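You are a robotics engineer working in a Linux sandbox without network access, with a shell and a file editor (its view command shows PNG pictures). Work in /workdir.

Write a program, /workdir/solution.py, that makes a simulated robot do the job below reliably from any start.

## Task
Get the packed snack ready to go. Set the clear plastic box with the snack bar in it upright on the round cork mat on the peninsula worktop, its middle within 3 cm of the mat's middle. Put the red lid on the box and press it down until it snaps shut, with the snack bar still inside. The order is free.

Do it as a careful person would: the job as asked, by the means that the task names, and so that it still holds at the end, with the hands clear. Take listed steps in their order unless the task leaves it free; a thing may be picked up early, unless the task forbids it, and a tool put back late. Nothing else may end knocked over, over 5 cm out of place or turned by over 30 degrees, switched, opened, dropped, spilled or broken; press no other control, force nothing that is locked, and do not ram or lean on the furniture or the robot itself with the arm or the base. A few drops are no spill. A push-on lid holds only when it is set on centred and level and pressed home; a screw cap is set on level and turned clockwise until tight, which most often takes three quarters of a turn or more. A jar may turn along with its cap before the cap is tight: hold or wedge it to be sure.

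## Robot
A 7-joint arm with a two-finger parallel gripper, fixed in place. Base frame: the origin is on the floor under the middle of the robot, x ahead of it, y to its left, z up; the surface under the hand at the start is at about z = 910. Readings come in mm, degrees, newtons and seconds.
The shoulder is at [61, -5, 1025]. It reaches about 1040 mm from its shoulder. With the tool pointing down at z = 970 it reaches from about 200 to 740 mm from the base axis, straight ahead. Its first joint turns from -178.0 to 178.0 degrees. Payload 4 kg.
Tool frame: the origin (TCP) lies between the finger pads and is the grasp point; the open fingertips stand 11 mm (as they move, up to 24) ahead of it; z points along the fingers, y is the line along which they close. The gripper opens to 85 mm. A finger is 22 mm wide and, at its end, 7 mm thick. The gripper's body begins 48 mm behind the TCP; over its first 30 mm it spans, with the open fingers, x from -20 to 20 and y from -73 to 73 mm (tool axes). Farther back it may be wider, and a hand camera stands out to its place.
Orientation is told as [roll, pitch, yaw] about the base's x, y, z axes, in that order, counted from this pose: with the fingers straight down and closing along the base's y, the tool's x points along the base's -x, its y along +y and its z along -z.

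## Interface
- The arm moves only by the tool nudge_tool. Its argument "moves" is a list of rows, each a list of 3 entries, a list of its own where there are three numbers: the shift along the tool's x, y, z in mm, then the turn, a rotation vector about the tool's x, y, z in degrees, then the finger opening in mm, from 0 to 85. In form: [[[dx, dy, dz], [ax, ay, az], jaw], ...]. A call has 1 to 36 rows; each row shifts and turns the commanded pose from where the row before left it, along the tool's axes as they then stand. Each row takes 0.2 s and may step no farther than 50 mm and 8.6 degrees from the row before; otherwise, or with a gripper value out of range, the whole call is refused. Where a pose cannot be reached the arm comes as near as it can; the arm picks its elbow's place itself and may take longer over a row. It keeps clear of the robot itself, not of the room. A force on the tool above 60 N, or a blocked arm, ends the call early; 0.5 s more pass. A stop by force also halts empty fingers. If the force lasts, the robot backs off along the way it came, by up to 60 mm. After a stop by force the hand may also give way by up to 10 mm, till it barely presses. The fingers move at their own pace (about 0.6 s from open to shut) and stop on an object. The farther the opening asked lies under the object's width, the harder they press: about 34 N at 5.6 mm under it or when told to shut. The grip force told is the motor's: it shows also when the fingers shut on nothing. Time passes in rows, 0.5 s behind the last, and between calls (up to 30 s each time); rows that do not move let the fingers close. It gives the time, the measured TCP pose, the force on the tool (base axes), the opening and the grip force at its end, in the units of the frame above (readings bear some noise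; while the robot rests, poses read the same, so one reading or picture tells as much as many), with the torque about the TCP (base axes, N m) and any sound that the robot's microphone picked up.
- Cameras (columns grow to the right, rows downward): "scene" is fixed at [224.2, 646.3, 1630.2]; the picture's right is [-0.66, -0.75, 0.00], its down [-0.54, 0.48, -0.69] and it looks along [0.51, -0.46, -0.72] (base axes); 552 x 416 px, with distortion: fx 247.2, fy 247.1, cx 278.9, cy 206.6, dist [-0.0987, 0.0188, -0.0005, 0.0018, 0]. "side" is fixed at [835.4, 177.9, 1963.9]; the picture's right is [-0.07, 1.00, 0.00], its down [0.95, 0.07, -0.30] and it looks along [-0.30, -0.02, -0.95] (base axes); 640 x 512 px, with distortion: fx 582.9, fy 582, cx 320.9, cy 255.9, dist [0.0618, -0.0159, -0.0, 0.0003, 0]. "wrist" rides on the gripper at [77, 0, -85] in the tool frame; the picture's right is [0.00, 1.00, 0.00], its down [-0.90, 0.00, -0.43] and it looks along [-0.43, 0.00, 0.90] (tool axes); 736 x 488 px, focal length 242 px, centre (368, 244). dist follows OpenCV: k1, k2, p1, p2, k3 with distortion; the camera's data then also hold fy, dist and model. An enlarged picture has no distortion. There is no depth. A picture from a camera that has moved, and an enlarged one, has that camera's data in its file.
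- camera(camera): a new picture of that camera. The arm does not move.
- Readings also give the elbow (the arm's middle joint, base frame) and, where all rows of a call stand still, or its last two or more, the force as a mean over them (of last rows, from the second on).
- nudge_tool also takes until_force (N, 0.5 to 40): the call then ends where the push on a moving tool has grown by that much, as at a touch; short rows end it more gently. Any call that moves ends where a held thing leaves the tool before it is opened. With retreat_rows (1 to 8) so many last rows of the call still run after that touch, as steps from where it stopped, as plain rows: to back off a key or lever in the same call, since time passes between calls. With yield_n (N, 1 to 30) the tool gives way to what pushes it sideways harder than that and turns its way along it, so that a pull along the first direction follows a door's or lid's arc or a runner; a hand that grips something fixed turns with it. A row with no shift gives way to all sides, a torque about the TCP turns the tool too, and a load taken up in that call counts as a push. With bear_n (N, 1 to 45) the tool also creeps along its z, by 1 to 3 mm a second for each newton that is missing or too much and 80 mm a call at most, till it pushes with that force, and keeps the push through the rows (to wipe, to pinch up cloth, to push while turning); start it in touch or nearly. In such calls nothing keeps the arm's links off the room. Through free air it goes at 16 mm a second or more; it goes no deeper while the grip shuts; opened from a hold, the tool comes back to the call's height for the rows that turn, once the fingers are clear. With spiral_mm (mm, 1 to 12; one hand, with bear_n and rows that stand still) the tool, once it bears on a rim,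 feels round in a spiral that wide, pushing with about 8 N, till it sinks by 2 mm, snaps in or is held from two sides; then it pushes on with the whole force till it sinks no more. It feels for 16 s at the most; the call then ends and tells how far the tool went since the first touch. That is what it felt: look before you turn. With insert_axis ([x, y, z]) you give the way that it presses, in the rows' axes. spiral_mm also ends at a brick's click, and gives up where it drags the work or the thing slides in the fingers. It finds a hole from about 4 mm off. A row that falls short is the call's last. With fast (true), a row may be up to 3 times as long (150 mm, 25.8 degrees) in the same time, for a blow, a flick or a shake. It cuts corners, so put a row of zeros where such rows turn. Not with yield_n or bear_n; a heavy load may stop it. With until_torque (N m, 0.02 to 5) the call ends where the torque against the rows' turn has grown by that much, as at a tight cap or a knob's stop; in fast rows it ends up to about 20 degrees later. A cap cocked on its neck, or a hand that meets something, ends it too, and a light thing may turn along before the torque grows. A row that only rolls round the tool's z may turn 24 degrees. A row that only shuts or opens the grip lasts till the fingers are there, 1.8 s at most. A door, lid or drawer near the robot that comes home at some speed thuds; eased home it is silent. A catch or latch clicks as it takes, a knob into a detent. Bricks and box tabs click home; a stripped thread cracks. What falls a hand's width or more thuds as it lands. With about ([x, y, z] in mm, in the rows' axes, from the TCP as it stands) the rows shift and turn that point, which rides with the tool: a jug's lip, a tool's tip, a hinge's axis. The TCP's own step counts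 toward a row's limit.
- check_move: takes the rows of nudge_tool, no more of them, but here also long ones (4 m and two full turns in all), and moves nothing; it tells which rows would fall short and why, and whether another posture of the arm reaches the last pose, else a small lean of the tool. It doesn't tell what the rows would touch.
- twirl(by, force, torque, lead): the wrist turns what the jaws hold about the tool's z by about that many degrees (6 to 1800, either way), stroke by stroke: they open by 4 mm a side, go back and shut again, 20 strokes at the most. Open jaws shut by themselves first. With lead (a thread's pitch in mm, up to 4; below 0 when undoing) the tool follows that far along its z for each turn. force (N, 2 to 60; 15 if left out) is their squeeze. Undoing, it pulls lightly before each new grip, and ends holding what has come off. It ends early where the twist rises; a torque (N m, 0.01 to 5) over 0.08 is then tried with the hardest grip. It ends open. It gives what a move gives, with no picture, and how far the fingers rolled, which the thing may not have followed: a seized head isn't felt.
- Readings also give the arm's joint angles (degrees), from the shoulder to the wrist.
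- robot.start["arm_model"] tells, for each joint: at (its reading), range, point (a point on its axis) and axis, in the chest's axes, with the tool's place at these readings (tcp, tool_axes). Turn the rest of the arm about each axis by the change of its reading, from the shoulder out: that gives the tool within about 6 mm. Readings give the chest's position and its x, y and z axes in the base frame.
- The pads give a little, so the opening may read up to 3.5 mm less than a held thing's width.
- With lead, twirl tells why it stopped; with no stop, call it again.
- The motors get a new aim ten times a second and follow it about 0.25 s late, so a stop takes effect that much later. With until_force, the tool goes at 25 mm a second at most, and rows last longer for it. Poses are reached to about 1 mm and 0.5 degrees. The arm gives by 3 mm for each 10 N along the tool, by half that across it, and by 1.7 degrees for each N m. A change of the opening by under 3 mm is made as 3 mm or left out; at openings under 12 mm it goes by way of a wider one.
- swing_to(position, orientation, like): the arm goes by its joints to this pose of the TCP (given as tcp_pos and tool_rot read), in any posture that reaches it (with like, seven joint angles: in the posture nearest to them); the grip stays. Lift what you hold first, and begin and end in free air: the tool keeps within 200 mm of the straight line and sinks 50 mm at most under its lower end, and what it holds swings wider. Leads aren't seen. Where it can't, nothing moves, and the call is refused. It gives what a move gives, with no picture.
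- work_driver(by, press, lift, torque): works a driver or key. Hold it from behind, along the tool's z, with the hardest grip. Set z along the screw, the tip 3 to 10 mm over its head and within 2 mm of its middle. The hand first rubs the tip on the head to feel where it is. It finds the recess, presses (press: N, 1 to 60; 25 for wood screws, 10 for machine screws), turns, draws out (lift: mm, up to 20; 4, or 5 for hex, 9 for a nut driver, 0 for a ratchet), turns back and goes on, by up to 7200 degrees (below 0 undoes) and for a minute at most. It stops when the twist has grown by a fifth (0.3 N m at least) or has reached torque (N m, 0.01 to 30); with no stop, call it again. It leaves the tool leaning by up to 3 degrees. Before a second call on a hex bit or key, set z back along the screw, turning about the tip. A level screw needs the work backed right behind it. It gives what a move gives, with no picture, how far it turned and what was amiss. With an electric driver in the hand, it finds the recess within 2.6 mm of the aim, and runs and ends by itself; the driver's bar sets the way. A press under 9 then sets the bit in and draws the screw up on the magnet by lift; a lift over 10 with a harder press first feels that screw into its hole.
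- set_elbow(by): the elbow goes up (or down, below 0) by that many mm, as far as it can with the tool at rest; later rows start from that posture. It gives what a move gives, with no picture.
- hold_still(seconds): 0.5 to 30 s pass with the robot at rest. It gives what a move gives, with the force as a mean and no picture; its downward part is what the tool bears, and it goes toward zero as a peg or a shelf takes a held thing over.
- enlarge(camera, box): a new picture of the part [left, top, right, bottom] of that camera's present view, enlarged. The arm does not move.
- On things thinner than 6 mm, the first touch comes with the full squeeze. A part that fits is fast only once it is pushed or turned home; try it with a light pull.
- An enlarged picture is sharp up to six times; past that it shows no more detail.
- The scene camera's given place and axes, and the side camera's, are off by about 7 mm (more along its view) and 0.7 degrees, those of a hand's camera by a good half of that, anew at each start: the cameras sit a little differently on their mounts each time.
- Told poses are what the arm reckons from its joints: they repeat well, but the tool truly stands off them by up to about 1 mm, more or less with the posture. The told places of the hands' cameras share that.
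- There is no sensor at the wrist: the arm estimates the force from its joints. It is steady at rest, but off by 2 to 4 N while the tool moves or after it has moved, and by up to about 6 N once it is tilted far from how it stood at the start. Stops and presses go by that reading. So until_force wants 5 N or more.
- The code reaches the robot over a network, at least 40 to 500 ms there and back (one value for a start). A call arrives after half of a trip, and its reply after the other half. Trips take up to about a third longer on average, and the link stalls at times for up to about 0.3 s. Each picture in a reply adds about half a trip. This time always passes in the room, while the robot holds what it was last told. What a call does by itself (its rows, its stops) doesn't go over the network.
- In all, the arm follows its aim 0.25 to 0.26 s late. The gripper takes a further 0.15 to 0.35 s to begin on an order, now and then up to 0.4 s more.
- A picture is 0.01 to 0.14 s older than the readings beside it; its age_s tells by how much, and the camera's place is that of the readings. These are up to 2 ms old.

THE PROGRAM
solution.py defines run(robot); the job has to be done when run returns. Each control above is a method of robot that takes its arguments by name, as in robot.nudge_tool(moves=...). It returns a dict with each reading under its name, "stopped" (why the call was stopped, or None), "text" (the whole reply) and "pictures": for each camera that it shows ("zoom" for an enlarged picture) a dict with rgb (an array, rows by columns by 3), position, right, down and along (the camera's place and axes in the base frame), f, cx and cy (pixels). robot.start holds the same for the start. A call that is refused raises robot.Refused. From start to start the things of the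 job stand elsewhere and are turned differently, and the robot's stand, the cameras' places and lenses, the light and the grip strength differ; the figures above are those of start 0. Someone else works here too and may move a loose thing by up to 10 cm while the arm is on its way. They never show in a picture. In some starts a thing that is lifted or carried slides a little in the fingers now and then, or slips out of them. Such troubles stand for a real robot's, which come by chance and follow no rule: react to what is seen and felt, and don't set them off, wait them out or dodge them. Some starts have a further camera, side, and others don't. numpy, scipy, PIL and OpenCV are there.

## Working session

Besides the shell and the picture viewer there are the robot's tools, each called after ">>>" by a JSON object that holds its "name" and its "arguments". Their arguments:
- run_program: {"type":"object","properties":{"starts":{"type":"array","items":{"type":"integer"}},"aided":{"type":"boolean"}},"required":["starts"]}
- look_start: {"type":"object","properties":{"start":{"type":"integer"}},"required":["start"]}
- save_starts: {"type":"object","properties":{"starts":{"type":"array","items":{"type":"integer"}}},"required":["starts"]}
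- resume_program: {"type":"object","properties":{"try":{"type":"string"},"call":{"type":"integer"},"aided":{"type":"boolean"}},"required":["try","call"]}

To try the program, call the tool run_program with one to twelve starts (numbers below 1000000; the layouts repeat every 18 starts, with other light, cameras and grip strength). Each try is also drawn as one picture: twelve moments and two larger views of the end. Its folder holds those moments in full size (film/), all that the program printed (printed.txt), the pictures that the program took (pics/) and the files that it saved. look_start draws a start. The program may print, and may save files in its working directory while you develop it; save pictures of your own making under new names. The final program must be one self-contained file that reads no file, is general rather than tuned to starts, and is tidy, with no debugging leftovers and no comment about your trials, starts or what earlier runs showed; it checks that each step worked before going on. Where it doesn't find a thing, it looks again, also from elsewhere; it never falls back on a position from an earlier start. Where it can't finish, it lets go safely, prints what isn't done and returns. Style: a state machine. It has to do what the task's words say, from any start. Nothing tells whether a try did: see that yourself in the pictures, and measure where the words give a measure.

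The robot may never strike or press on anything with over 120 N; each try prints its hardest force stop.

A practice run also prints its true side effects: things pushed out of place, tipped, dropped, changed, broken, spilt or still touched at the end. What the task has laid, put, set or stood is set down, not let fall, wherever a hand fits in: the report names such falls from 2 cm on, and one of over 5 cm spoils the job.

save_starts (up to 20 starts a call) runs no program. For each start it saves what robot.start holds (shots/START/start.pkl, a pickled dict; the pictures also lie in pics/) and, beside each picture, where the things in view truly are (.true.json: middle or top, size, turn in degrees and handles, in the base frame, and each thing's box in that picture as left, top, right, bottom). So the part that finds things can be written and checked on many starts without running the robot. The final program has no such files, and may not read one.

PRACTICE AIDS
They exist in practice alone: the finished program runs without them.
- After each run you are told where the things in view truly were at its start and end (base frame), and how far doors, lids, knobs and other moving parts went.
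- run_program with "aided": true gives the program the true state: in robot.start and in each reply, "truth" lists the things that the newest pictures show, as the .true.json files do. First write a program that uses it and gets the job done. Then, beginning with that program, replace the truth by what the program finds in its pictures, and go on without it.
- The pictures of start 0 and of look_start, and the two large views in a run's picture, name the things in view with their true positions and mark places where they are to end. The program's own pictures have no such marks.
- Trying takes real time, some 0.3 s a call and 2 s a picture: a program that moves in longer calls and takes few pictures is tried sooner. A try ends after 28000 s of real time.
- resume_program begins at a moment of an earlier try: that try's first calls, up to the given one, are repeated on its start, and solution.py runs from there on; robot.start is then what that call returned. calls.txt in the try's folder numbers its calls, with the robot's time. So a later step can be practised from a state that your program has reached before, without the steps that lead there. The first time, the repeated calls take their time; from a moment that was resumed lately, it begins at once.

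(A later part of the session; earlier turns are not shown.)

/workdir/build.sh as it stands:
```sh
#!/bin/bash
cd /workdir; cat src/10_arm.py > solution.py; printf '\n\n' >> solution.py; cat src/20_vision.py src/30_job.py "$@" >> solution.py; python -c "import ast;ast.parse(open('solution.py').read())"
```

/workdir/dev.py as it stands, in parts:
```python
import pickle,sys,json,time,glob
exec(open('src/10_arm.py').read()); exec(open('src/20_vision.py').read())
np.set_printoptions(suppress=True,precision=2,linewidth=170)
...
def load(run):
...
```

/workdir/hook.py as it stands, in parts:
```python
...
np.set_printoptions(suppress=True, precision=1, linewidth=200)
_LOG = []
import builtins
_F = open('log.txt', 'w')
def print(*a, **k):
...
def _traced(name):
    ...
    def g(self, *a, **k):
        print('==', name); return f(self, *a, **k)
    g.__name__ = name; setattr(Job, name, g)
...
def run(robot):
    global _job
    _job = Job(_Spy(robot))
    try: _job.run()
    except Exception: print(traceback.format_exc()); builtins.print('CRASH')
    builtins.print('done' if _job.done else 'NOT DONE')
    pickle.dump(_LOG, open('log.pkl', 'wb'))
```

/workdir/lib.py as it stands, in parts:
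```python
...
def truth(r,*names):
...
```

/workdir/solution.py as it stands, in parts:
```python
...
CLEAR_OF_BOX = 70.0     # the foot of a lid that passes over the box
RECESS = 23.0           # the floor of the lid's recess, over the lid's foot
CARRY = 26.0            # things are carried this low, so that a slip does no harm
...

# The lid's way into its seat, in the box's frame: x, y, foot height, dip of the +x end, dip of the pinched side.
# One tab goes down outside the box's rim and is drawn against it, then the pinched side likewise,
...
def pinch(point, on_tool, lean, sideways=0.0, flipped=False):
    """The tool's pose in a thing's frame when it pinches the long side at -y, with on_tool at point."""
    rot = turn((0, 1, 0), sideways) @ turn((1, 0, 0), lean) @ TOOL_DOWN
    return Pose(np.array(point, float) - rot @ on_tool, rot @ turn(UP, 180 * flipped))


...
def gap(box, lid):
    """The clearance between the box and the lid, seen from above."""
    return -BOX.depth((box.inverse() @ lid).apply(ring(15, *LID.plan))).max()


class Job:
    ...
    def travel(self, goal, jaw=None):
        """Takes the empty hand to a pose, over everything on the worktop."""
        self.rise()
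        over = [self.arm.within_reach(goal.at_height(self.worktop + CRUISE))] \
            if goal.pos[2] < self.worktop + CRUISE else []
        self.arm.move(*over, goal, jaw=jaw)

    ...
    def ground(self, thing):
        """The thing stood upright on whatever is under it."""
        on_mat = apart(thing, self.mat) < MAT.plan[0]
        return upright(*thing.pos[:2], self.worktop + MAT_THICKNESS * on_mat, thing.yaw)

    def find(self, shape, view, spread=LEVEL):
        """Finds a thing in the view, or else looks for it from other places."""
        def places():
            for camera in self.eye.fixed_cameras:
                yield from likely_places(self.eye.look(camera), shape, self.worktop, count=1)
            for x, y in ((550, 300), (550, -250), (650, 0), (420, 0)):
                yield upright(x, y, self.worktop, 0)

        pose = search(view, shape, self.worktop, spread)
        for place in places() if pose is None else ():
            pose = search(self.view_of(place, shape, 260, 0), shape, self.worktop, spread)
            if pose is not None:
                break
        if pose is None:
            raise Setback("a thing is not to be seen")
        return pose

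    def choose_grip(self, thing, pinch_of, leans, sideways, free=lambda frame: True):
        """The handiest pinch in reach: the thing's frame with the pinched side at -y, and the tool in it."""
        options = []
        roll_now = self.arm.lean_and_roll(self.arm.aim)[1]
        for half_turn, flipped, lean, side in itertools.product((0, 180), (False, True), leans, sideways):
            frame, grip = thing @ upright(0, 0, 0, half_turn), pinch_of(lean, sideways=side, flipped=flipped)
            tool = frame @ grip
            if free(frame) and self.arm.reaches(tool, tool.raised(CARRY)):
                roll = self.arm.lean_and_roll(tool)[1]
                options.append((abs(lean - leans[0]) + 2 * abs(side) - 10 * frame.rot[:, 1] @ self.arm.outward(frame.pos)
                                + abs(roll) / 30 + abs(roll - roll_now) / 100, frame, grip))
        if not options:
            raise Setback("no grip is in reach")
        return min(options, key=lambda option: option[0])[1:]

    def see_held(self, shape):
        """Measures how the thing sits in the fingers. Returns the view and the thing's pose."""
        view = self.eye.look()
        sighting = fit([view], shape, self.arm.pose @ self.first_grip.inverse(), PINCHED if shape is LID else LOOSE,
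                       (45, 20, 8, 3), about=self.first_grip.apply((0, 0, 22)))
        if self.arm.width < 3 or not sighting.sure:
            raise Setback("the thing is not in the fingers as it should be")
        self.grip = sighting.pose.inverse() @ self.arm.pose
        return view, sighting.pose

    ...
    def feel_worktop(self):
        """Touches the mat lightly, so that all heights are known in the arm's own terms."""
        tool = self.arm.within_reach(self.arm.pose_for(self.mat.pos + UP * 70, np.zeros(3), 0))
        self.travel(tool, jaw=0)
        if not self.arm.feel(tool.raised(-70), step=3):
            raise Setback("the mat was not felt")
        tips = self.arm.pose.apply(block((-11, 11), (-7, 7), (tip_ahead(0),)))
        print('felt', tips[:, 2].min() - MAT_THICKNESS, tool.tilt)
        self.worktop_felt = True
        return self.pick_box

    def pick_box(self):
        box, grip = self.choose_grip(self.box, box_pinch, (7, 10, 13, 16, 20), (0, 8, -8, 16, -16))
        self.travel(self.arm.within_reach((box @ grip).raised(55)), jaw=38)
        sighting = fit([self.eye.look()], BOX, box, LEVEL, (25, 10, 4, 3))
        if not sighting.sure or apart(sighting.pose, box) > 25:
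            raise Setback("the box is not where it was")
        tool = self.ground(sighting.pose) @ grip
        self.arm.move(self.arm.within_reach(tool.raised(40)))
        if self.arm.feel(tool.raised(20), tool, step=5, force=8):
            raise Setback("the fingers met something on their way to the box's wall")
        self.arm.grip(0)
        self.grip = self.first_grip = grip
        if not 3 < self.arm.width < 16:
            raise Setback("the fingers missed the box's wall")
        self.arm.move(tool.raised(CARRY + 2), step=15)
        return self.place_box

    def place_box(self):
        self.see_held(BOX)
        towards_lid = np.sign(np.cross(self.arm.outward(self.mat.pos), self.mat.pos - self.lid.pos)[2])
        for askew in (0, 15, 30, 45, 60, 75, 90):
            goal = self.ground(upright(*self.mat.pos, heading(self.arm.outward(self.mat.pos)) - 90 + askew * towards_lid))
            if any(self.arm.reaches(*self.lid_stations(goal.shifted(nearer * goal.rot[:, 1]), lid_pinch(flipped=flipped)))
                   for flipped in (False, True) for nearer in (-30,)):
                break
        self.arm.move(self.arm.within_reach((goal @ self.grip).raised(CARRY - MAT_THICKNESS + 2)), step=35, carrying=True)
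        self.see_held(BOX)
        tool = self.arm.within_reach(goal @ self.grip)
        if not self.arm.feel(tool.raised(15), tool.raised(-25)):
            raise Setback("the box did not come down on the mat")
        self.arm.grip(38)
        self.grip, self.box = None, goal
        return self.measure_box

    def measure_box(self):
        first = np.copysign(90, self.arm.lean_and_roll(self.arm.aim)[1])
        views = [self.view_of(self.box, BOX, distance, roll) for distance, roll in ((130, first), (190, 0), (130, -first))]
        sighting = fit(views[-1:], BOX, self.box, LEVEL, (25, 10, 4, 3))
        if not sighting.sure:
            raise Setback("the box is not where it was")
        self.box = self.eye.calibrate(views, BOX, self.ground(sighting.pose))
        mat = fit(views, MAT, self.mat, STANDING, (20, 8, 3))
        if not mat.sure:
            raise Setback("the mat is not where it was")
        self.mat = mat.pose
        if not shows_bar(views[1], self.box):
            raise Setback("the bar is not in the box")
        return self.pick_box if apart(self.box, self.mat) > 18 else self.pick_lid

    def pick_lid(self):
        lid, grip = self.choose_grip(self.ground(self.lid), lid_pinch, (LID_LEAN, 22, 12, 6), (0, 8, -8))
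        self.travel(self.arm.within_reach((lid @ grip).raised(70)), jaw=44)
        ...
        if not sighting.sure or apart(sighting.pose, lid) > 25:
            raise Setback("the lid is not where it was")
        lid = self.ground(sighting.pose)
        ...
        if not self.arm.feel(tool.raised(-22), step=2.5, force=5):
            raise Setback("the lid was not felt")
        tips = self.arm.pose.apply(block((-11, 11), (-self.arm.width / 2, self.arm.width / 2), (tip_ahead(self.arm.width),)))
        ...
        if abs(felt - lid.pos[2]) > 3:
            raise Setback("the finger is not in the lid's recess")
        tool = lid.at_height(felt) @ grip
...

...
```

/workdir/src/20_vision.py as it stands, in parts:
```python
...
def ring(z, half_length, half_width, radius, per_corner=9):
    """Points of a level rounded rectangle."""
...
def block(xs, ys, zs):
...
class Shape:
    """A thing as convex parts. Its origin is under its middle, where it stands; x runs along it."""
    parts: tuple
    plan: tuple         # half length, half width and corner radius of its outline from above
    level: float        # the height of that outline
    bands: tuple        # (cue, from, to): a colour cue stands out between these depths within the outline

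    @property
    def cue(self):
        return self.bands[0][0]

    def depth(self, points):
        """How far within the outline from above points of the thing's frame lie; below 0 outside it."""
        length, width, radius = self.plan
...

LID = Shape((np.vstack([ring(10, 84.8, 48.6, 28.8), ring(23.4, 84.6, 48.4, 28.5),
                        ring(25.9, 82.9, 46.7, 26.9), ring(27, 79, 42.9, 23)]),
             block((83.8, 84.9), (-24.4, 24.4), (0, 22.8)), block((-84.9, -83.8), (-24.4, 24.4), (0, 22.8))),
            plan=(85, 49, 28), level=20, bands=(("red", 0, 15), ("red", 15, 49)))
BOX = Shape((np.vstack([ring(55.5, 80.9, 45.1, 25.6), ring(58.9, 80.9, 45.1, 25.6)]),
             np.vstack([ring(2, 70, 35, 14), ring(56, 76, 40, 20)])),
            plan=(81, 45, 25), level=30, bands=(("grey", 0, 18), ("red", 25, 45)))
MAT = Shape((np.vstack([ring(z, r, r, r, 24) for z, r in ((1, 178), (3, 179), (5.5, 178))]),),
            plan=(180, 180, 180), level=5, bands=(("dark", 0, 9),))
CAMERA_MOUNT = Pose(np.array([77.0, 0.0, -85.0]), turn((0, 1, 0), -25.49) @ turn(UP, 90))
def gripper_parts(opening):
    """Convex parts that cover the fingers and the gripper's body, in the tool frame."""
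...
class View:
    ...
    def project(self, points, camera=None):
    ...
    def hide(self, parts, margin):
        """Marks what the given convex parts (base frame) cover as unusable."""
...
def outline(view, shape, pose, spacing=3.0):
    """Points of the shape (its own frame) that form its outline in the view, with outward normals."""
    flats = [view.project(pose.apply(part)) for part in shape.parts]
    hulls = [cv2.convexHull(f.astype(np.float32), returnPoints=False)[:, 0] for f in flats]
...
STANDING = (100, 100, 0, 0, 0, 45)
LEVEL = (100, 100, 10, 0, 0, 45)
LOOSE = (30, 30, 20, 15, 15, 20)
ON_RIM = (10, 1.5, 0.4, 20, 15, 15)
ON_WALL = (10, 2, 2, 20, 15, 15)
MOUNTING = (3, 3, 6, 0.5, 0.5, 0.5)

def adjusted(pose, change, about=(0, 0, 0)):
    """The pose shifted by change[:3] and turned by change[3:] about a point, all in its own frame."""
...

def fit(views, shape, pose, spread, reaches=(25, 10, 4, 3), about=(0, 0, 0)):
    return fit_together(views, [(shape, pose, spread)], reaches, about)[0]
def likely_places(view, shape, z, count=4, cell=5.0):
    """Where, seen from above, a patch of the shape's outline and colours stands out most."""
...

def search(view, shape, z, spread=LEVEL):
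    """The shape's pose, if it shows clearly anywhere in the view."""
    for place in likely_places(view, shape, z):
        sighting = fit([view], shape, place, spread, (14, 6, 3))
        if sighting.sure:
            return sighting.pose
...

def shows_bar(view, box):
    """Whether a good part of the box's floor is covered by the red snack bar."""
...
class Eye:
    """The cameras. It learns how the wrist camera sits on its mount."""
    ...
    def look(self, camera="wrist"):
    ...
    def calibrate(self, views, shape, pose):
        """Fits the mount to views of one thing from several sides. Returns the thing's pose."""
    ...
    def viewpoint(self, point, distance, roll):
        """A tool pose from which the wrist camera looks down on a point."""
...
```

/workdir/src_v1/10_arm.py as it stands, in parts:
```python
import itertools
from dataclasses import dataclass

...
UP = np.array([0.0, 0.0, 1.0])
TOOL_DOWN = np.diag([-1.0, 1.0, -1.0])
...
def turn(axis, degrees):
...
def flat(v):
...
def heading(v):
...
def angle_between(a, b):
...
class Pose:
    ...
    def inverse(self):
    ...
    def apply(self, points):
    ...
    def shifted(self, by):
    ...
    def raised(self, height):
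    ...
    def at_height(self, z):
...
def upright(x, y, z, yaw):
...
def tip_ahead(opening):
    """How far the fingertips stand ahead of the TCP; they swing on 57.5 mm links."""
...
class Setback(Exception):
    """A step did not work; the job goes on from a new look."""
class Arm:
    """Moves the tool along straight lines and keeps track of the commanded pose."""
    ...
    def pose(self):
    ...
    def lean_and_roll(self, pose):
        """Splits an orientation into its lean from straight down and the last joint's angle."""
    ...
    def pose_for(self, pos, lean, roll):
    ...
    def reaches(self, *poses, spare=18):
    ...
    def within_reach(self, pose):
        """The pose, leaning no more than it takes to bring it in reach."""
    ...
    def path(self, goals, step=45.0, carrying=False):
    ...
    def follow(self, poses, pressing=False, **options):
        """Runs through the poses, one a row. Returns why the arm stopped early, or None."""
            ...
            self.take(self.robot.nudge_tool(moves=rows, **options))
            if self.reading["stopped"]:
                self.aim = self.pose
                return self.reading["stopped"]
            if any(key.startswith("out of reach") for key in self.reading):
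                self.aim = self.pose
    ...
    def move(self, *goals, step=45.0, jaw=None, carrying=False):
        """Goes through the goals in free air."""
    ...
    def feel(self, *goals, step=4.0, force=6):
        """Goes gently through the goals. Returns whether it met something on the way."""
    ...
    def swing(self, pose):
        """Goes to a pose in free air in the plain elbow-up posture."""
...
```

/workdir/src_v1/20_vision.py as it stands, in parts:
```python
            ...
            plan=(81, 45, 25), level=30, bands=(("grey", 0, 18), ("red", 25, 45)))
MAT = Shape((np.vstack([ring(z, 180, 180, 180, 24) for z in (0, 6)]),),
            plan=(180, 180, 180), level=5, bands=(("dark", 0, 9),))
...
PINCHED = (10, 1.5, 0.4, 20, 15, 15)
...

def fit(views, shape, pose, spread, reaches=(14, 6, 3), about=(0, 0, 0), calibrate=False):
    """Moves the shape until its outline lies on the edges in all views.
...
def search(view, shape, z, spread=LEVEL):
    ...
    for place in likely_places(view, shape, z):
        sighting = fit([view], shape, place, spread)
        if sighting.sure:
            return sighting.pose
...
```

```bash
cd /workdir && cp src_v1/20_vision.py src/20_vision.py && python - <<'E'
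s=open('src/20_vision.py').read()
s=s.replace("MAT = Shape((np.vstack([ring(z, 180, 180, 180, 24) for z in (0, 6)]),),","MAT = Shape((np.vstack([ring(z, r, r, r, 24) for z, r in ((1, 178.5), (3, 179.5), (5.5, 178.5))]),),")
s=s.replace("def fit(views, shape, pose, spread, reaches=(14, 6, 3),","def fit(views, shape, pose, spread, reaches=(25, 10, 4, 3),")
s=s.replace("sighting = fit([view], shape, place, spread)\n","sighting = fit([view], shape, place, spread, (14, 6, 3))\n")
s=s.replace("MOUNTING = (3, 3, 6,","MOUNTING = (3, 3, 8,")
open('src/20_vision.py','w').write(s)
E
cat > t12.py <<'E'
exec(open('dev.py').read())
import re,os
np.set_printoptions(precision=1)
for run in sorted(os.listdir('runs')):
    if run[:3] not in ('018','015'): continue
    V=load(run); f=f'runs/{run}/log.txt'; txt=open(f if os.path.exists(f) else f'runs/{run}/printed.txt').read()
    for blk in txt.split('== measure_box')[1:2]:
        ns=[int(x) for x in re.findall(r'#(\d+) camera',blk.split('== ')[0])]
        vs=[V[n] for n in ns]; 
        t=[t for k,t in vs[1].truth.items() if 'mat' in k][0]; mat=upright(*t['centre'][:2],910,0)
        t=[t for k,t in vs[1].truth.items() if 'box' in k][0]; box=upright(*t['centre'][:2],916,t['yaw'])
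        for v in vs: v.mount=CAMERA_MOUNT
        s=fit(vs,BOX,box,STANDING,(18,8,4,3),calibrate=True)
        m=fit(vs[1:2],MAT,mat.shifted([5,5,0]),LEVEL)
        v=V[3]; o=''
        for sh,tp in ((MAT,mat),(LID,None),(BOX,None)):
            p=likely_places(v,sh,910); q=fit([v],sh,p[0],LEVEL,(14,6,3)); o+=' %.2f/%.2f'%(q.support,q.visible)
        print(run[4:],'%.2f'%s.support,(s.pose.pos-box.pos)[:2],'mat %.2f %.2f'%(m.support,m.visible),m.pose.pos-mat.pos,o)
E
python t12.py
```

```text
start0 1.00 [0.2 0.2] mat 0.93 0.68 [0.9 0.5 1.4]  0.97/1.00 0.95/1.00 0.99/1.00
start1 1.00 [-0.5  0.1] mat 1.00 0.66 [0.2 0.4 2.4]  1.00/1.00 0.99/1.00 1.00/1.00
start10 1.00 [ 0.2 -0.5] mat 0.94 0.70 [ 0.4 -0.1  0.9]  0.98/0.94 0.97/0.89 1.00/1.00
start11 1.00 [ 0.7 -0.2] mat 0.97 0.68 [ 1.  -0.1  2.1]  0.99/1.00 1.00/1.00 1.00/1.00
start12 1.00 [-0. -1.] mat 0.96 0.69 [ 2.1 -0.8  0.7]  0.97/0.97 0.99/0.87 1.00/1.00
start3 1.00 [ 0.5 -0.7] mat 1.00 0.67 [ 1.1 -0.3  1. ]  1.00/1.00 1.00/1.00 0.97/1.00
start4 1.00 [ 0.3 -0.6] mat 0.99 0.68 [ 1.1 -0.8  1.9]  0.96/1.00 0.98/1.00 1.00/0.85
start5 1.00 [-0.2 -0.7] mat 1.00 0.72 [-1.1 -0.9  2.4]  1.00/0.92 1.00/1.00 1.00/1.00
start6 1.00 [-0.8  0.2] mat 1.00 0.68 [-0.1 -0.2  2.8]  1.00/0.93 0.99/1.00 1.00/1.00
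start7 1.00 [-0.6  0.3] mat 1.00 0.68 [1.3 0.3 1.8]  1.00/1.00 0.99/0.89 1.00/1.00
start8 1.00 [-0.6 -0.5] mat 1.00 0.69 [0.5 0.7 2.9]  1.00/1.00 0.98/1.00 1.00/1.00
start9 1.00 [-0.8 -0.9] mat 1.00 0.69 [-0.4 -0.9  1.6]  1.00/1.00 0.99/1.00 0.99/1.00
start10 1.00 [0.  0.4] mat 0.94 0.71 [-0.1  0.1  0.9]  0.98/0.94 0.97/0.89 1.00/1.00
start12 1.00 [ 0.1 -0.6] mat 0.96 0.69 [ 2.3 -0.7  0.8]  0.97/0.97 0.99/0.87 1.00/1.00
start13 1.00 [-0.2 -0.4] mat 1.00 0.71 [ 0.8 -0.3  1.3]  1.00/1.00 1.00/1.00 1.00/1.00
start14 1.00 [-1.1  0.6] mat 0.95 0.69 [0.9 1.5 0.7]  0.96/0.90 0.99/1.00 0.98/1.00
start15 1.00 [ 0.3 -0.3] mat 1.00 0.76 [1.  0.7 1.4]  1.00/0.95 0.99/1.00 1.00/1.00
start16 1.00 [-0.3 -0.1] mat 1.00 0.65 [ 1.5 -0.1  1. ]  1.00/1.00 0.99/1.00 1.00/1.00
start17 1.00 [0.1 0.1] mat 1.00 0.67 [0.6 0.4 1.2]  1.00/1.00 1.00/1.00 1.00/1.00
start18 1.00 [-0.7 -0. ] mat 0.93 0.69 [-0.1  0.2  1.5]  0.96/1.00 0.95/1.00 1.00/1.00
start19 1.00 [0.1 0.9] mat 1.00 0.67 [2.4 1.8 1.5]  1.00/1.00 0.99/1.00 1.00/1.00
start20 1.00 [-0.1 -0.3] mat 1.00 0.67 [1.  0.4 1.8]  1.00/1.00 0.99/1.00 1.00/1.00
start21 1.00 [-0.3  0.1] mat 1.00 0.70 [-0.3  0.9  2.1]  1.00/1.00 0.99/1.00 0.97/1.00
start22 1.00 [ 0.  -0.7] mat 1.00 0.68 [-0.5 -0.6  1.7]  0.97/1.00 0.98/1.00 0.99/0.87
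```

```bash
cd /workdir && python - <<'E'
s=open('src/10_arm.py').read()
s=s.replace('''            if self.reading["stopped"]:
                self.aim = self.pose
                return self.reading["stopped"]
''','''            stopped = self.reading["stopped"]
            if stopped:
                self.aim = self.pose
                if "left the tool" in stopped:
                    raise Setback("the thing slipped out of the fingers")
                return stopped
''')
s=s.replace('''    @property
    def force(self):''','''    @property
    def roll(self):
        return self.lean_and_roll(self.aim)[1]

    @property
    def force(self):''')
open('src/10_arm.py','w').write(s)
s=open('src/20_vision.py').read()
s=s.replace("((1, 178.5), (3, 179.5), (5.5, 178.5))","((2, 178.5), (4, 179.5), (6, 178.5))")
s=s.replace('''    def depth(self, points):''','''    def parts_at(self, pose):
        return [pose.apply(part) for part in self.parts]

    def depth(self, points):''')
s=s.replace("flats = [view.project(pose.apply(part)) for part in shape.parts]","flats = [view.project(part) for part in shape.parts_at(pose)]")
s=s.replace('''LOOSE = (30, 30, 20, 15, 15, 20)
''','''LOOSE = (30, 30, 20, 15, 15, 20)
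''')
a=s.index('def search('); b=s.index('def shows_bar')
s=s[:a]+'''def best_fit(views, shape, pose):
    """Fits a thing that may lie tilted or raised, starting from several guesses."""
    level = upright(*pose.pos, pose.yaw)
    guesses = [pose] + [adjusted(level, (0, 0, 0, tilt, 0, 0), about=(0, 0, shape.level)) for tilt in (35, -35)]
    sightings = [fit(views, shape, guess, LOOSE, (35, 20, 10, 4, 3)) for guess in guesses]
    return max(sightings, key=lambda sighting: sighting.support - sighting.pose.tilt / 1000)


def search(view, shape, z):
    """The shape's pose, if it shows clearly anywhere in the view."""
    for place in likely_places(view, shape, z):
        sighting = fit([view], shape, place, LEVEL, (14, 6, 3))
        if shape is LID and sighting.support < 0.9:
            sighting = best_fit([view], shape, place)
        if sighting.sure:
            return sighting.pose
    return None


'''+s[b:]
open('src/20_vision.py','w').write(s)
E
cat > src/30_job.py <<'E'


# --------------------------------------------------------------------- job

MAT_THICKNESS = 6.0
CENTRED = 22.0          # the box is left where it is when it stands this near the mat's middle
SEATED = 47.0           # the foot of a lid that lies in its seat is no higher over the box's foot
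CLEAR_OF_BOX = 70.0     # the foot of a lid that passes over the box
RECESS = 23.0           # the floor of the lid's recess, over the lid's foot
CARRY = 26.0            # things are carried this low, so that a slip does no harm
BESIDE = 122.0          # from the box's middle to that of a lid waiting beside it
CRUISE = 135.0          # the TCP's height over the worktop at which the empty hand clears all
PAD_GIVE = 0.8          # how far a fingertip seems to sink into what it touches
LID_LEAN = 18.0         # the pads then meet both slopes of the lid's rim alike
FULL_PRESS = 50.0
MOST_SETBACKS = 16
MOST_STEPS = 200

# The lid's way into its seat, in the box's frame: x, y, foot height, dip of the +x end, dip of the pinched side.
# One tab goes down outside the box's rim and is drawn against it, then the pinched side likewise,
# so that the light box lines itself up before the opposite side comes down.
WAY_TO_SEAT = ((3.5, -2, 67, 3.5, 0), (3.5, -2, 61.5, 3.5, 0), (-2.2, -2, 61.5, 3.5, 0),
               (-1.2, -4, 57, 0, 5), (-1.2, -4, 51.5, 0, 5), (-1.2, 1.8, 51.5, 0, 5),
               (-1.2, 0.8, 44.5, 0, 1.5), (-1.2, 0.8, 33, 0, 1.5))


def pinch(point, on_tool, lean, sideways, flipped):
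    """The tool's pose in a thing's frame when it pinches the long side at -y, with on_tool at point."""
    rot = turn((0, 1, 0), sideways) @ turn((1, 0, 0), lean) @ TOOL_DOWN
    return Pose(np.array(point, float) - rot @ on_tool, rot @ turn(UP, 180 * flipped))


def box_pinch(lean, sideways=0.0, flipped=False):
    return pinch((0, -42, 57), (0, 0, 2), lean, sideways, flipped)


def lid_pinch(lean, sideways=0.0, flipped=False):
    return pinch((0, -37, RECESS), (0, 6, tip_ahead(12)), lean, sideways, flipped)


def apart(a, b):
    return np.linalg.norm(flat(a.pos - b.pos))


def gap(box, lid):
    """The clearance between the box and the lid, seen from above."""
    rim = ring(15, *LID.plan)
    between = [rim + share * (np.roll(rim, 1, axis=0) - rim) for share in (0, 0.25, 0.5, 0.75)]
    return -BOX.depth((box.inverse() @ lid).apply(np.vstack(between + [rim * 0]))).max()


def lid_stations(box):
    """The lid's poses low beside the box, high beside it, and over it."""
    return [box @ upright(0, y, z, 0)
            for y, z in ((-BESIDE, CARRY - MAT_THICKNESS), (-BESIDE + 6, CLEAR_OF_BOX + 6), (0, CLEAR_OF_BOX))]


def either_way(pose):
    return pose, pose @ upright(0, 0, 0, 180)


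class Job:
    """A state machine: each state does one step, checks it and returns the next state.

    A step that fails raises a Setback; the hand then lets go and the job goes on from a new survey."""

    def __init__(self, robot):
        self.arm = Arm(robot)
        self.eye = Eye(self.arm)
        self.worktop = 910.0
        self.worktop_felt = False
        self.mat = self.box = self.lid = None
        self.grip = None            # the tool's pose in the frame of what it holds
        self.first_grip = None      # the same when the fingers shut
        self.pressed_in_vain = False
        self.done = False

    def run(self):
        failures = (Setback, self.arm.robot.Refused)
        state, setbacks = self.survey, 0
        for _ in range(MOST_STEPS):
            try:
                state = state()
            except failures as failure:
                print(f"{state.__name__}: {failure}")
                state, setbacks = self.let_go, setbacks + 1
            if state is None or setbacks > MOST_SETBACKS:
                break
        if not self.done:
            with contextlib.suppress(*failures):
                self.let_go()
        print(self.report())

    def report(self):
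        if self.done:
            return f"Done: the box is shut and stands {apart(self.lid, self.mat):.0f} mm from the mat's middle."
        missing = ["the lid is not snapped shut"] * (not self.snapped)
        if self.box is None or apart(self.box, self.mat) > CENTRED:
            missing.insert(0, "the box is not on the mat's middle")
        return f"Not done: {' and '.join(missing) or 'the closed box did not pass its last check'}."

    # ---- what is known

    @property
    def snapped(self):
        return any("snap" in sound for sound in self.arm.sounds)

    @property
    def lid_raised(self):
        """Whether the lid rests on the box or leans on it."""
        return self.lid.apply((0, 0, LID.level))[2] > self.worktop + 37

    def seated(self, lid, slack=0.0):
        return lid.tilt < 3.5 + slack and 33 - slack < lid.pos[2] - self.worktop < MAT_THICKNESS + SEATED + slack

    def ground(self, thing):
        """The thing stood upright on whatever is under it."""
        on_mat = apart(thing, self.mat) < MAT.plan[0]
        return upright(*thing.pos[:2], self.worktop + MAT_THICKNESS * on_mat, thing.yaw)

    def box_goal(self):
        """The box's pose on the mat: a long side to the robot, as squarely as the lid's way to it allows."""
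        outward = self.arm.outward(self.mat.pos)
        towards_lid = np.sign(np.cross(outward, self.mat.pos - self.lid.pos)[2])
        goals = [self.ground(upright(*self.mat.pos, heading(outward) - 90 + askew * towards_lid))
                 for askew in range(0, 91, 15)]
        for goal, flipped in itertools.product(goals, (False, True)):
            stations = lid_stations(goal @ upright(0, -30, 0, 0))
            if self.arm.reaches(*(station @ lid_pinch(LID_LEAN, flipped=flipped) for station in stations)):
                return goal
        return goals[0]

    # ---- moving and looking

    def rise(self):
        if self.arm.aim.pos[2] < self.worktop + CRUISE - 1:
            self.arm.move(self.arm.within_reach(self.arm.aim.at_height(self.worktop + CRUISE)), step=30)

    def travel(self, goal, jaw):
        """Takes the empty hand to a pose, over everything on the worktop."""
        self.rise()
        over = self.arm.within_reach(goal.at_height(max(goal.pos[2], self.worktop + CRUISE)))
        self.arm.move(over, goal, jaw=jaw)

    def view_of(self, thing, shape, distance, roll):
        self.travel(self.eye.viewpoint(thing.apply((0, 0, shape.level)), distance, roll), jaw=85)
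        return self.eye.look()

    def without_lid(self, view):
        view.hide(LID.parts_at(self.lid), 5)
        return view

    def find(self, shape, view):
        """Finds a thing in the view, or else looks for it from other places."""
        def places():
            for camera in self.eye.fixed_cameras:
                yield from likely_places(self.eye.look(camera), shape, self.worktop, count=1)
            for x, y in ((550, 300), (550, -250), (650, 0), (420, 0)):
                yield upright(x, y, self.worktop, 0)

        pose = search(view, shape, self.worktop)
        for place in places() if pose is None else ():
            with contextlib.suppress(Setback):
                pose = search(self.view_of(place, shape, 260, 0), shape, self.worktop)
            if pose is not None:
                break
        if pose is None:
            raise Setback(f"the {shape.name} is not to be seen")
        return pose

    # ---- gripping and carrying

    def has_room(self, tool, opening):
        """Whether the open hand keeps off the box and the worktop."""
        points = tool.apply(np.vstack(gripper_parts(opening)))
        by_box = self.box.inverse().apply(points)
        hits = (BOX.depth(by_box) > -7) & (by_box[:, 2] < 63)
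        return not hits.any() and points[:, 2].min() > self.worktop + MAT_THICKNESS + 1

    def choose_grip(self, thing, pinch_of, leans, sideways, allowed=lambda tool: True):
        """The handiest pinch in reach: the thing's frame with the pinched side at -y, and the tool in it."""
        options = []
        for frame, flipped, lean, side in itertools.product(either_way(thing), (False, True), leans, sideways):
            grip = pinch_of(lean, side, flipped)
            tool = frame @ grip
            if self.arm.reaches(tool, tool.raised(CARRY)) and allowed(tool):
                roll = self.arm.lean_and_roll(tool)[1]
                facing = frame.rot[:, 1] @ self.arm.outward(frame.pos)
                options.append((abs(lean - leans[0]) + 2 * abs(side) - 10 * facing + angle_between(tool.rot[:, 2], -UP)
                                + abs(roll) / 30 + abs(roll - self.arm.roll) / 100, frame, grip))
        if not options:
            raise Setback("no grip is in reach")
        return min(options, key=lambda option: option[0])[1:]

    def choose_lid_grip(self, lid, opening):
        return self.choose_grip(lid, lid_pinch, (LID_LEAN, 22, 26, 12, 6), (0, 8, -8),
                                lambda tool: self.has_room(tool, opening))

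    def close_on(self, shape, grip):
        self.arm.grip(0)
        self.grip = self.first_grip = grip
        if not shape.wall - 4 < self.arm.width < shape.wall + 8:
            raise Setback(f"the fingers missed the {shape.name}'s wall")

    def release(self):
        self.arm.grip(min(self.arm.width + 26, 85))
        self.grip = None

    def see_held(self, shape):
        """Measures how the thing sits in the fingers. Returns the view and the thing's pose."""
        view = self.eye.look()
        sighting = fit([view], shape, self.arm.pose @ self.first_grip.inverse(), PINCHED if shape is LID else LOOSE,
                       (45, 20, 8, 3), about=self.first_grip.apply((0, 0, 22)))
        if self.arm.width < shape.wall - 4 or not sighting.sure:
            raise Setback(f"the {shape.name} is not in the fingers as it should be")
        self.grip = sighting.pose.inverse() @ self.arm.pose
        return view, sighting.pose

    def route(self, goal):
        """The tool's way with the lid to a pose of it: low past the box where there is room, else over it."""
        lid, end = self.arm.aim @ self.grip.inverse(), goal @ self.grip
        room = np.clip(gap(self.box, lid) - 2, 0, 12)
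        along = np.clip(goal.inverse().apply(lid.pos)[0], -190, 190)
        for tools in ([end], [end.shifted(along * goal.rot[:, 0]), end]):
            path = self.arm.path(tools, carrying=True)
            if self.arm.reaches(*path) and min(gap(self.box, tool @ self.grip.inverse()) for tool in path) > room:
                return tools
        level = self.ground(lid) @ self.grip
        height = (self.box.raised(CLEAR_OF_BOX + 6) @ self.grip).pos[2]
        lifted = self.arm.aim.at_height(max(height, self.arm.aim.pos[2] + 5))
        return [self.arm.within_reach(tool) for tool in (lifted, Pose(lifted.pos, level.rot), end.at_height(height), end)]

    def pinch_raised_lid(self):
        """Pinches the lid by sight alone, as a touch would push it off the box."""
        lid, grip = self.choose_lid_grip(self.lid, 28)
        tool = lid.shifted(-lid.rot[:, 2]) @ grip
        above = self.arm.within_reach(tool.shifted(-25 * tool.rot[:, 2]))
        self.travel(above, jaw=28)
        if self.arm.feel(tool, step=5, force=9):
            raise Setback("the fingers met something on their way to the lid's rim")
        self.close_on(LID, grip)

    # ---- states

    def survey(self):
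        """Looks over the worktop from high above."""
        self.rise()
        self.arm.grip(85)
        self.arm.swing(self.arm.pose_for(np.array([440, 60, self.worktop + 370]), np.array([0, -22, 0]), 0))
        view = self.eye.look()
        self.mat = self.find(MAT, view).at_height(self.worktop)
        self.lid = self.find(LID, view)
        if self.box is not None and self.lid_raised:
            return self.check_result if self.snapped else self.inspect_lid
        self.box = self.ground(self.find(BOX, self.without_lid(view)))
        return self.plan if self.worktop_felt else self.feel_worktop

    def feel_worktop(self):
        """Touches the mat lightly, so that all heights are known in the arm's own terms."""
        tool = self.arm.within_reach(self.arm.pose_for(self.mat.pos + UP * 70, np.zeros(3), 0))
        self.travel(tool, jaw=0)
        touched = self.arm.feel(tool.raised(-70), step=3)
        tips = self.arm.pose.apply(block((-11, 11), (-7, 7), (tip_ahead(0),)))
        felt = tips[:, 2].min() + PAD_GIVE - MAT_THICKNESS
        if not touched or abs(felt - self.worktop) > 12:
            raise Setback("the mat was not felt")
        self.worktop, self.worktop_felt = felt, True
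        return self.plan

    def plan(self):
        if apart(self.box, self.mat) <= CENTRED - 5:
            return self.measure_box
        return self.pick_box if gap(self.box_goal(), self.lid) > 12 else self.clear_mat

    def clear_mat(self):
        """Takes the lid off the place where the box is to go."""
        self.pick_lid()
        return self.put_lid_aside

    def pick_box(self):
        box, grip = self.choose_grip(self.box, box_pinch, (7, 10, 13, 16, 20), (0, 8, -8, 16, -16))
        self.travel(self.arm.within_reach((box @ grip).raised(55)), jaw=38)
        sighting = fit([self.without_lid(self.eye.look())], BOX, box, LEVEL)
        if not sighting.sure or apart(sighting.pose, box) > 25:
            raise Setback("the box is not where it was")
        tool = self.ground(sighting.pose) @ grip
        self.arm.move(self.arm.within_reach(tool.raised(40)))
        if self.arm.feel(tool.raised(20), tool, step=5, force=8):
            raise Setback("the fingers met something on their way to the box's wall")
        self.close_on(BOX, grip)
        self.arm.move(tool.raised(CARRY + 2), step=15)
        return self.place_box

    def place_box(self):
        self.see_held(BOX)
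        goal = self.box_goal()
        self.arm.move(self.arm.within_reach((goal @ self.grip).raised(CARRY + 2 - MAT_THICKNESS)), step=35, carrying=True)
        self.see_held(BOX)
        tool = self.arm.within_reach(goal @ self.grip)
        if not self.arm.feel(tool.raised(15), tool.raised(-25)):
            raise Setback("the box did not come down on the mat")
        self.release()
        self.box = goal
        return self.measure_box

    def measure_box(self):
        """Measures the box closely from three sides, which also shows how the camera sits on the hand."""
        first = np.copysign(90, self.arm.roll)
        views = [self.without_lid(self.view_of(self.box, BOX, distance, roll))
                 for distance, roll in ((130, first), (190, 0), (130, -first))]
        box = fit(views[-1:], BOX, self.box, LEVEL)
        if not box.sure:
            raise Setback("the box is not where it was")
        self.box = self.eye.calibrate(views, BOX, self.ground(box.pose))
        mat = fit(views[1:2], MAT, self.mat, LEVEL)
        if not mat.sure:
            raise Setback("the mat is not where it was")
        self.mat = mat.pose.at_height(self.worktop)
        if not shows_bar(views[1], self.box):
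            raise Setback("the snack bar is not in the box")
        return self.plan if apart(self.box, self.mat) > CENTRED else self.pick_lid

    def pick_lid(self):
        """Pinches the lid's low rim, with one finger felt down to the floor of its recess."""
        lid, grip = self.choose_lid_grip(self.ground(self.lid), 44)
        self.travel(self.arm.within_reach((lid @ grip).raised(70)), jaw=44)
        sighting = fit([self.eye.look()], LID, lid, LOOSE)
        if not sighting.sure or apart(sighting.pose, lid) > 25:
            raise Setback("the lid is not where it was")
        lid = sighting.pose
        self.arm.move((lid @ grip).raised(12), step=30)
        touched = self.arm.feel((lid @ grip).raised(-22), step=2.5, force=5)
        half = self.arm.width / 2
        tips = (lid.inverse() @ self.arm.pose).apply(block((-11, 11), (-half, half), (tip_ahead(self.arm.width),)))
        off = tips[np.argsort(tips[:, 1])[2:], 2].min() - RECESS
        if not touched or abs(off) > 6:
            raise Setback("the finger is not in the lid's recess")
        tool = lid.raised(off) @ grip
        self.arm.move(tool)
        self.close_on(LID, grip)
        self.arm.move(tool.raised(CARRY), step=13)
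        return self.bring_lid

    def bring_lid(self):
        """Takes the lid beside the box, sees that the box has not moved, and lifts the lid over it."""
        self.see_held(LID)
        ways = [(box, self.route(lid_stations(box)[0])) for box in either_way(self.box)
                if self.arm.reaches(*(station @ self.grip for station in lid_stations(box)))]
        if not ways:
            raise Setback("the box is out of reach with this grip on the lid")
        self.box, tools = min(ways, key=lambda way: len(self.arm.path(way[1])) + 4 * len(way[1]))
        self.arm.move(*tools, carrying=True)
        view, self.lid = self.see_held(LID)
        box = fit([self.without_lid(view)], BOX, self.box, STANDING, (60, 25, 10, 4))
        if box.support < 0.5 or apart(box.pose, self.box) > 10:
            raise Setback("the box is not where it was")
        self.arm.move(*(station @ self.grip for station in lid_stations(self.box)[1:]), step=35, carrying=True)
        return self.seat_lid

    def seat_lid(self):
        self.see_held(LID)
        way = [adjusted(self.box, (x, y, z, side, end, 0), about=(0, 0, 10)) @ self.grip
               for x, y, z, end, side in WAY_TO_SEAT]
        if not self.arm.feel(*way[:-2], step=3, force=9):
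            self.arm.feel(*way[-2:], step=3, force=5)
        _, self.lid = self.see_held(LID)
        if not self.snapped and not self.seated(self.lid, slack=3):
            print("seat_lid: the lid does not go into its seat")
            return self.put_lid_aside
        self.release()
        self.pressed_in_vain = False
        return self.inspect_lid

    def inspect_lid(self):
        """Measures from two sides how the lid rests on the box."""
        first = np.copysign(70, self.arm.roll)
        sighting = best_fit([self.view_of(self.lid, LID, 140, roll) for roll in (first, -first)], LID, self.lid)
        if not sighting.sure:
            raise Setback("the lid is not where it was")
        self.lid = sighting.pose
        if self.snapped:
            return self.check_result
        return self.press_lid if self.seated(self.lid) and not self.pressed_in_vain else self.lift_lid_off

    def lift_lid_off(self):
        self.pinch_raised_lid()
        return self.put_lid_aside

    def put_lid_aside(self):
        """Sets the lid down clear of the box, and of where the box is to go."""
        goal = self.box if apart(self.box, self.mat) <= CENTRED else self.box_goal()
        goal = max(either_way(goal), key=lambda frame: frame.rot[:, 1] @ self.arm.outward(frame.pos))
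        lid = self.arm.aim @ self.grip.inverse()
        for y, x in itertools.product((-BESIDE, -BESIDE - 25, -60), (0, -100, 100, -200, 200)):
            place = max(either_way(self.ground(goal @ upright(x, y, 0, 0))), key=lambda p: p.rot[:, 0] @ lid.rot[:, 0])
            if min(gap(self.box, place), gap(goal, place)) > 20:
                break
        self.arm.move(*self.route(place.raised(CARRY - MAT_THICKNESS)), step=30, carrying=True)
        return self.let_go

    def press_lid(self):
        """Presses on the lid's middle, a little harder each time, until it snaps."""
        middle = self.lid.apply((0, 0, RECESS))
        rot = self.arm.within_reach(self.arm.pose_for(middle + UP * 45, np.zeros(3), self.arm.roll)).rot
        tool = Pose(middle - rot[:, 2] * tip_ahead(0), rot)
        self.travel(tool.raised(20), jaw=0)
        if not self.arm.feel(tool.raised(-12), step=3):
            raise Setback("the lid was not felt")
        touch = self.arm.aim
        for depth in range(4, 60, 4):
            if self.snapped or self.arm.force[2] > FULL_PRESS or self.arm.follow([touch.raised(-depth)], pressing=True):
                break
        self.arm.move(touch.raised(15), step=15)
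        self.pressed_in_vain = not self.snapped
        return self.check_result if self.snapped else self.inspect_lid

    def check_result(self):
        """With the hand clear, sees that the closed box stands upright on the mat's middle."""
        view = self.view_of(self.lid, LID, 200, 0)
        lid, mat = fit([view], LID, self.lid, LOOSE), fit([view], MAT, self.mat, LEVEL)
        if not (lid.sure and mat.sure and self.seated(lid.pose, slack=3)):
            raise Setback("the closed box is not as it should be")
        self.lid, self.box, self.mat = lid.pose, self.ground(lid.pose), mat.pose.at_height(self.worktop)
        self.done = apart(self.box, self.mat) < CENTRED + 4
        return None if self.done else self.centre_closed_box

    def centre_closed_box(self):
        self.pinch_raised_lid()
        shift, tool = flat(self.mat.pos - self.lid.pos), self.arm.aim
        self.arm.move(tool.raised(16), self.arm.within_reach(tool.raised(16).shifted(shift)), step=16)
        return self.let_go

    def let_go(self):
        """Sets down what the hand holds, opens it and takes it clear."""
        holding, self.grip = self.grip is not None and self.arm.width > 3, None
        if holding:
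            self.arm.feel(self.arm.aim.at_height(self.worktop + 30))
        self.arm.grip(min(self.arm.width + 26, 85) if holding else max(self.arm.jaw, 12))
        self.rise()
        return self.survey


def run(robot):
    Job(robot).run()
E
python - <<'E'
s=open('src/10_arm.py').read()
s=s.replace("import itertools\n","import contextlib\nimport itertools\n"); open('src/10_arm.py','w').write(s)
s=open('src/20_vision.py').read()
s=s.replace('''    parts: tuple
    plan''','''    name: str
    parts: tuple
    plan''').replace('''depths within the outline

''','''depths within the outline
    wall: float = 0.0   # what the opening reads when the fingers pinch it

''')
s=s.replace('LID = Shape((np','LID = Shape("lid",\n            (np').replace('BOX = Shape((np','BOX = Shape("box",\n            (np').replace('MAT = Shape((np','MAT = Shape("mat",\n            (np')
s=s.replace('("red", 15, 49)))','("red", 15, 49)), wall=12.5)').replace('("red", 25, 45)))','("red", 25, 45)), wall=7)')
open('src/20_vision.py','w').write(s)
h=open('hook.py').read()
h=h.replace("        print('==', name); return","        _SEQ.append(name); print('==', name); return").replace("_LOG = []\n","_LOG = []; _SEQ = []\n")
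h=h.replace("    pickle.dump(","    print('worktop', _job.worktop, _job.report())\n    pickle.dump(")
open('hook.py','w').write(h)
E
cat > x3.py <<'E'

# drop the lid on purpose at a point of its way, the first few times
import random
_rnd = None; _drops = 0
_seat = Job.seat_lid
def _maybe_drop(self, goals, **k):
    global _rnd, _drops
    _rnd = _rnd or random.Random(int(self.arm.robot.start['tcp_pos'][0] * 10) + _SEED)
    if _drops >= _NDROPS: return
    _drops += 1
    y = _rnd.uniform(-112, 5); x = _rnd.uniform(-4, 4); tilt = _rnd.choice((0, 0, 6, -6))
    lid = adjusted(self.box, (x, y, CLEAR_OF_BOX + 6 * -y / 116 + abs(tilt), tilt, 0, _rnd.uniform(-2, 2)))
    print('DROP at y %.0f x %.0f tilt %d' % (y, x, tilt))
    _move(self.arm, goals[0], lid @ self.grip, **k)
    self.arm.grip(30); self.arm.grip(0)
    raise Setback('dropped on purpose')
_move = Arm.move
def _mv(self, *goals, **k):
    if sys._getframe(1).f_code.co_name == 'bring_lid' and k.get('step') == 35: _maybe_drop(_job, goals, **k)
    return _move(self, *goals, **k)
Arm.move = _mv
_SEED = 1; _NDROPS = 3
E
cat > rs.py <<'E'
import sys,glob,re
pat=sys.argv[1]; lvl=sys.argv[2] if len(sys.argv)>2 else ''
ab=dict(survey='S',feel_worktop='f',plan='',clear_mat='CLEAR',pick_box='B',place_box='b',measure_box='m',pick_lid='L',bring_lid='l',seat_lid='s',inspect_lid='i',lift_lid_off='OFF',put_lid_aside='aside',press_lid='P',check_result='c',centre_closed_box='CENTRE',let_go='g')
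for d in sorted(glob.glob(f'runs/{pat}_start*'),key=lambda x:int(x.split('start')[1])):
    L=open(d+'/log.txt').read().splitlines(); out=''; lid=''
    for l in L:
        m=re.search(r'\| lid \[[^\]]*\] y\S+ t(\S+) z\[([\d.]+), ([\d.]+)\]',l)
        if m: lid='t%s z%d-%d'%(m.group(1),float(m.group(2))-910,float(m.group(3))-910)
        if l.startswith('== '):
            n=l[3:]; out+=' '+ab.get(n,n)
            if n=='survey' and len(out)>4: out+='(%s)'%lid
        elif l.startswith('      fit'):
            m=re.search(r'fit (\w+)\[\d\] (\w+) sup ([\d.]+)',l)
            if float(m.group(3))<0.85 and m.group(2) not in('search','bring_lid','best_fit','<listcomp>'): out+=' <%s %s>'%(m.group(1),m.group(3))
        elif 'in hand change' in l:
            x=[abs(float(a)) for a in re.findall(r'-?\d+\.\d*',l)]
            if max(x[3:])>5: out+=' ~%d°'%max(x[3:])
        elif l.startswith('   #') or l.startswith('      mount') or l.startswith('Done') or l.startswith('Not done'): pass
        elif l.strip(): out+=' ['+l.split(': ',1)[-1].replace('the ','').replace('thing slipped out of fingers','SLIP').replace('dropped on purpose','')[:70]+']'
    print(d.split('/')[1],out.replace('[]','').replace('  ',' ').replace('box is shut and stands ','OK ').replace(" from mat's middle.",''))
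E
./build.sh hook.py x3.py
```

```text
(no output)
```

>>> {"name": "run_program", "arguments": {"starts": [1,3,4,7,14,16], "aided": true}}

```text
start 1: the program ran to its end; ended at 335 s after 190 calls; force stops 0; side effects: none; picture: runs/019_start1/film.png
truly, at the start (base frame, mm): food box middle [510.0, 396.0, 940.0], turned 90.0 degrees; round place mat middle [673.0, 46.0, 913.0], turned 26.0 degrees; snack bar middle [510.0, 396.0, 924.0], turned 90.0 degrees
truly, at the end (base frame, mm): food box middle [688.0, 50.0, 946.0], turned 95.0 degrees; round place mat middle [673.0, 46.0, 913.0], turned 26.0 degrees; lid middle [688.0, 50.0, 975.0], turned 95.0 degrees; snack bar middle [688.0, 50.0, 930.0], turned 95.0 degrees
done

start 3: the program ran to its end; ended at 333 s after 172 calls; force stops 1, the hardest at 65 N; side effects: none; picture: runs/019_start3/film.png
truly, at the start (base frame, mm): food box middle [560.0, 465.0, 940.0], turned 90.0 degrees; round place mat middle [618.0, 133.0, 913.0], turned -174.0 degrees; lid middle [560.0, -155.0, 928.0], turned 90.0 degrees
truly, at the end (base frame, mm): food box middle [619.0, 132.0, 946.0], turned 103.0 degrees; round place mat middle [618.0, 133.0, 913.0], turned -174.0 degrees; lid middle [568.0, 108.0, 961.0], turned 105.0 degrees; snack bar middle [619.0, 131.0, 930.0], turned 103.0 degrees
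NOT DONE

start 4: the program ran to its end; ended at 304 s after 157 calls; force stops 0; side effects: none; picture: runs/019_start4/film.png
truly, at the start (base frame, mm): food box middle [748.0, 310.0, 940.0], turned 90.0 degrees; round place mat middle [689.0, -42.0, 913.0], turned -20.0 degrees
truly, at the end (base frame, mm): food box middle [688.0, -38.0, 946.0], turned 86.0 degrees; round place mat middle [689.0, -42.0, 913.0], turned -20.0 degrees; lid middle [688.0, -38.0, 975.0], turned 86.0 degrees; snack bar middle [690.0, -39.0, 930.0], turned 86.0 degrees
done

start 7: the program ran to its end; ended at 294 s after 170 calls; force stops 0; side effects: none; picture: runs/019_start7/film.png
truly, at the start (base frame, mm): food box middle [460.0, 369.0, 940.0], turned 90.0 degrees; round place mat middle [610.0, 30.0, 913.0], turned -168.0 degrees; lid middle [460.0, -251.0, 928.0], turned 90.0 degrees
truly, at the end (base frame, mm): food box middle [612.0, 33.0, 946.0], turned 94.0 degrees; round place mat middle [610.0, 30.0, 913.0], turned -168.0 degrees; lid middle [612.0, 33.0, 975.0], turned 94.0 degrees; snack bar middle [609.0, 32.0, 930.0], turned 95.0 degrees
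done

start 14: the program ran to its end; ended at 644 s after 377 calls; force stops 0; side effects: none; picture: runs/019_start14/film.png
truly, at the start (base frame, mm): food box middle [510.0, 495.0, 940.0], turned 90.0 degrees; round place mat middle [459.0, 160.0, 913.0], turned -92.0 degrees; lid middle [510.0, -125.0, 928.0], turned 90.0 degrees; snack bar middle [510.0, 495.0, 924.0], turned 90.0 degrees
truly, at the end (base frame, mm): food box middle [466.0, 161.0, 946.0], turned 112.0 degrees; round place mat middle [459.0, 160.0, 913.0], turned -92.0 degrees; lid middle [415.0, 141.0, 960.0], turned 112.0 degrees; snack bar middle [466.0, 159.0, 930.0], turned 112.0 degrees
NOT DONE

start 16: the program ran to its end; ended at 306 s after 190 calls; force stops 0; side effects: none; picture: runs/019_start16/film.png
truly, at the start (base frame, mm): food box middle [510.0, 368.0, 940.0], turned 90.0 degrees; round place mat middle [689.0, 24.0, 913.0], turned 110.0 degrees; snack bar middle [510.0, 368.0, 924.0], turned 90.0 degrees
truly, at the end (base frame, mm): food box middle [691.0, 27.0, 946.0], turned 92.0 degrees; round place mat middle [689.0, 24.0, 913.0], turned 110.0 degrees; lid middle [691.0, 27.0, 975.0], turned 92.0 degrees; snack bar middle [691.0, 26.0, 930.0], turned 92.0 degrees
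done
```

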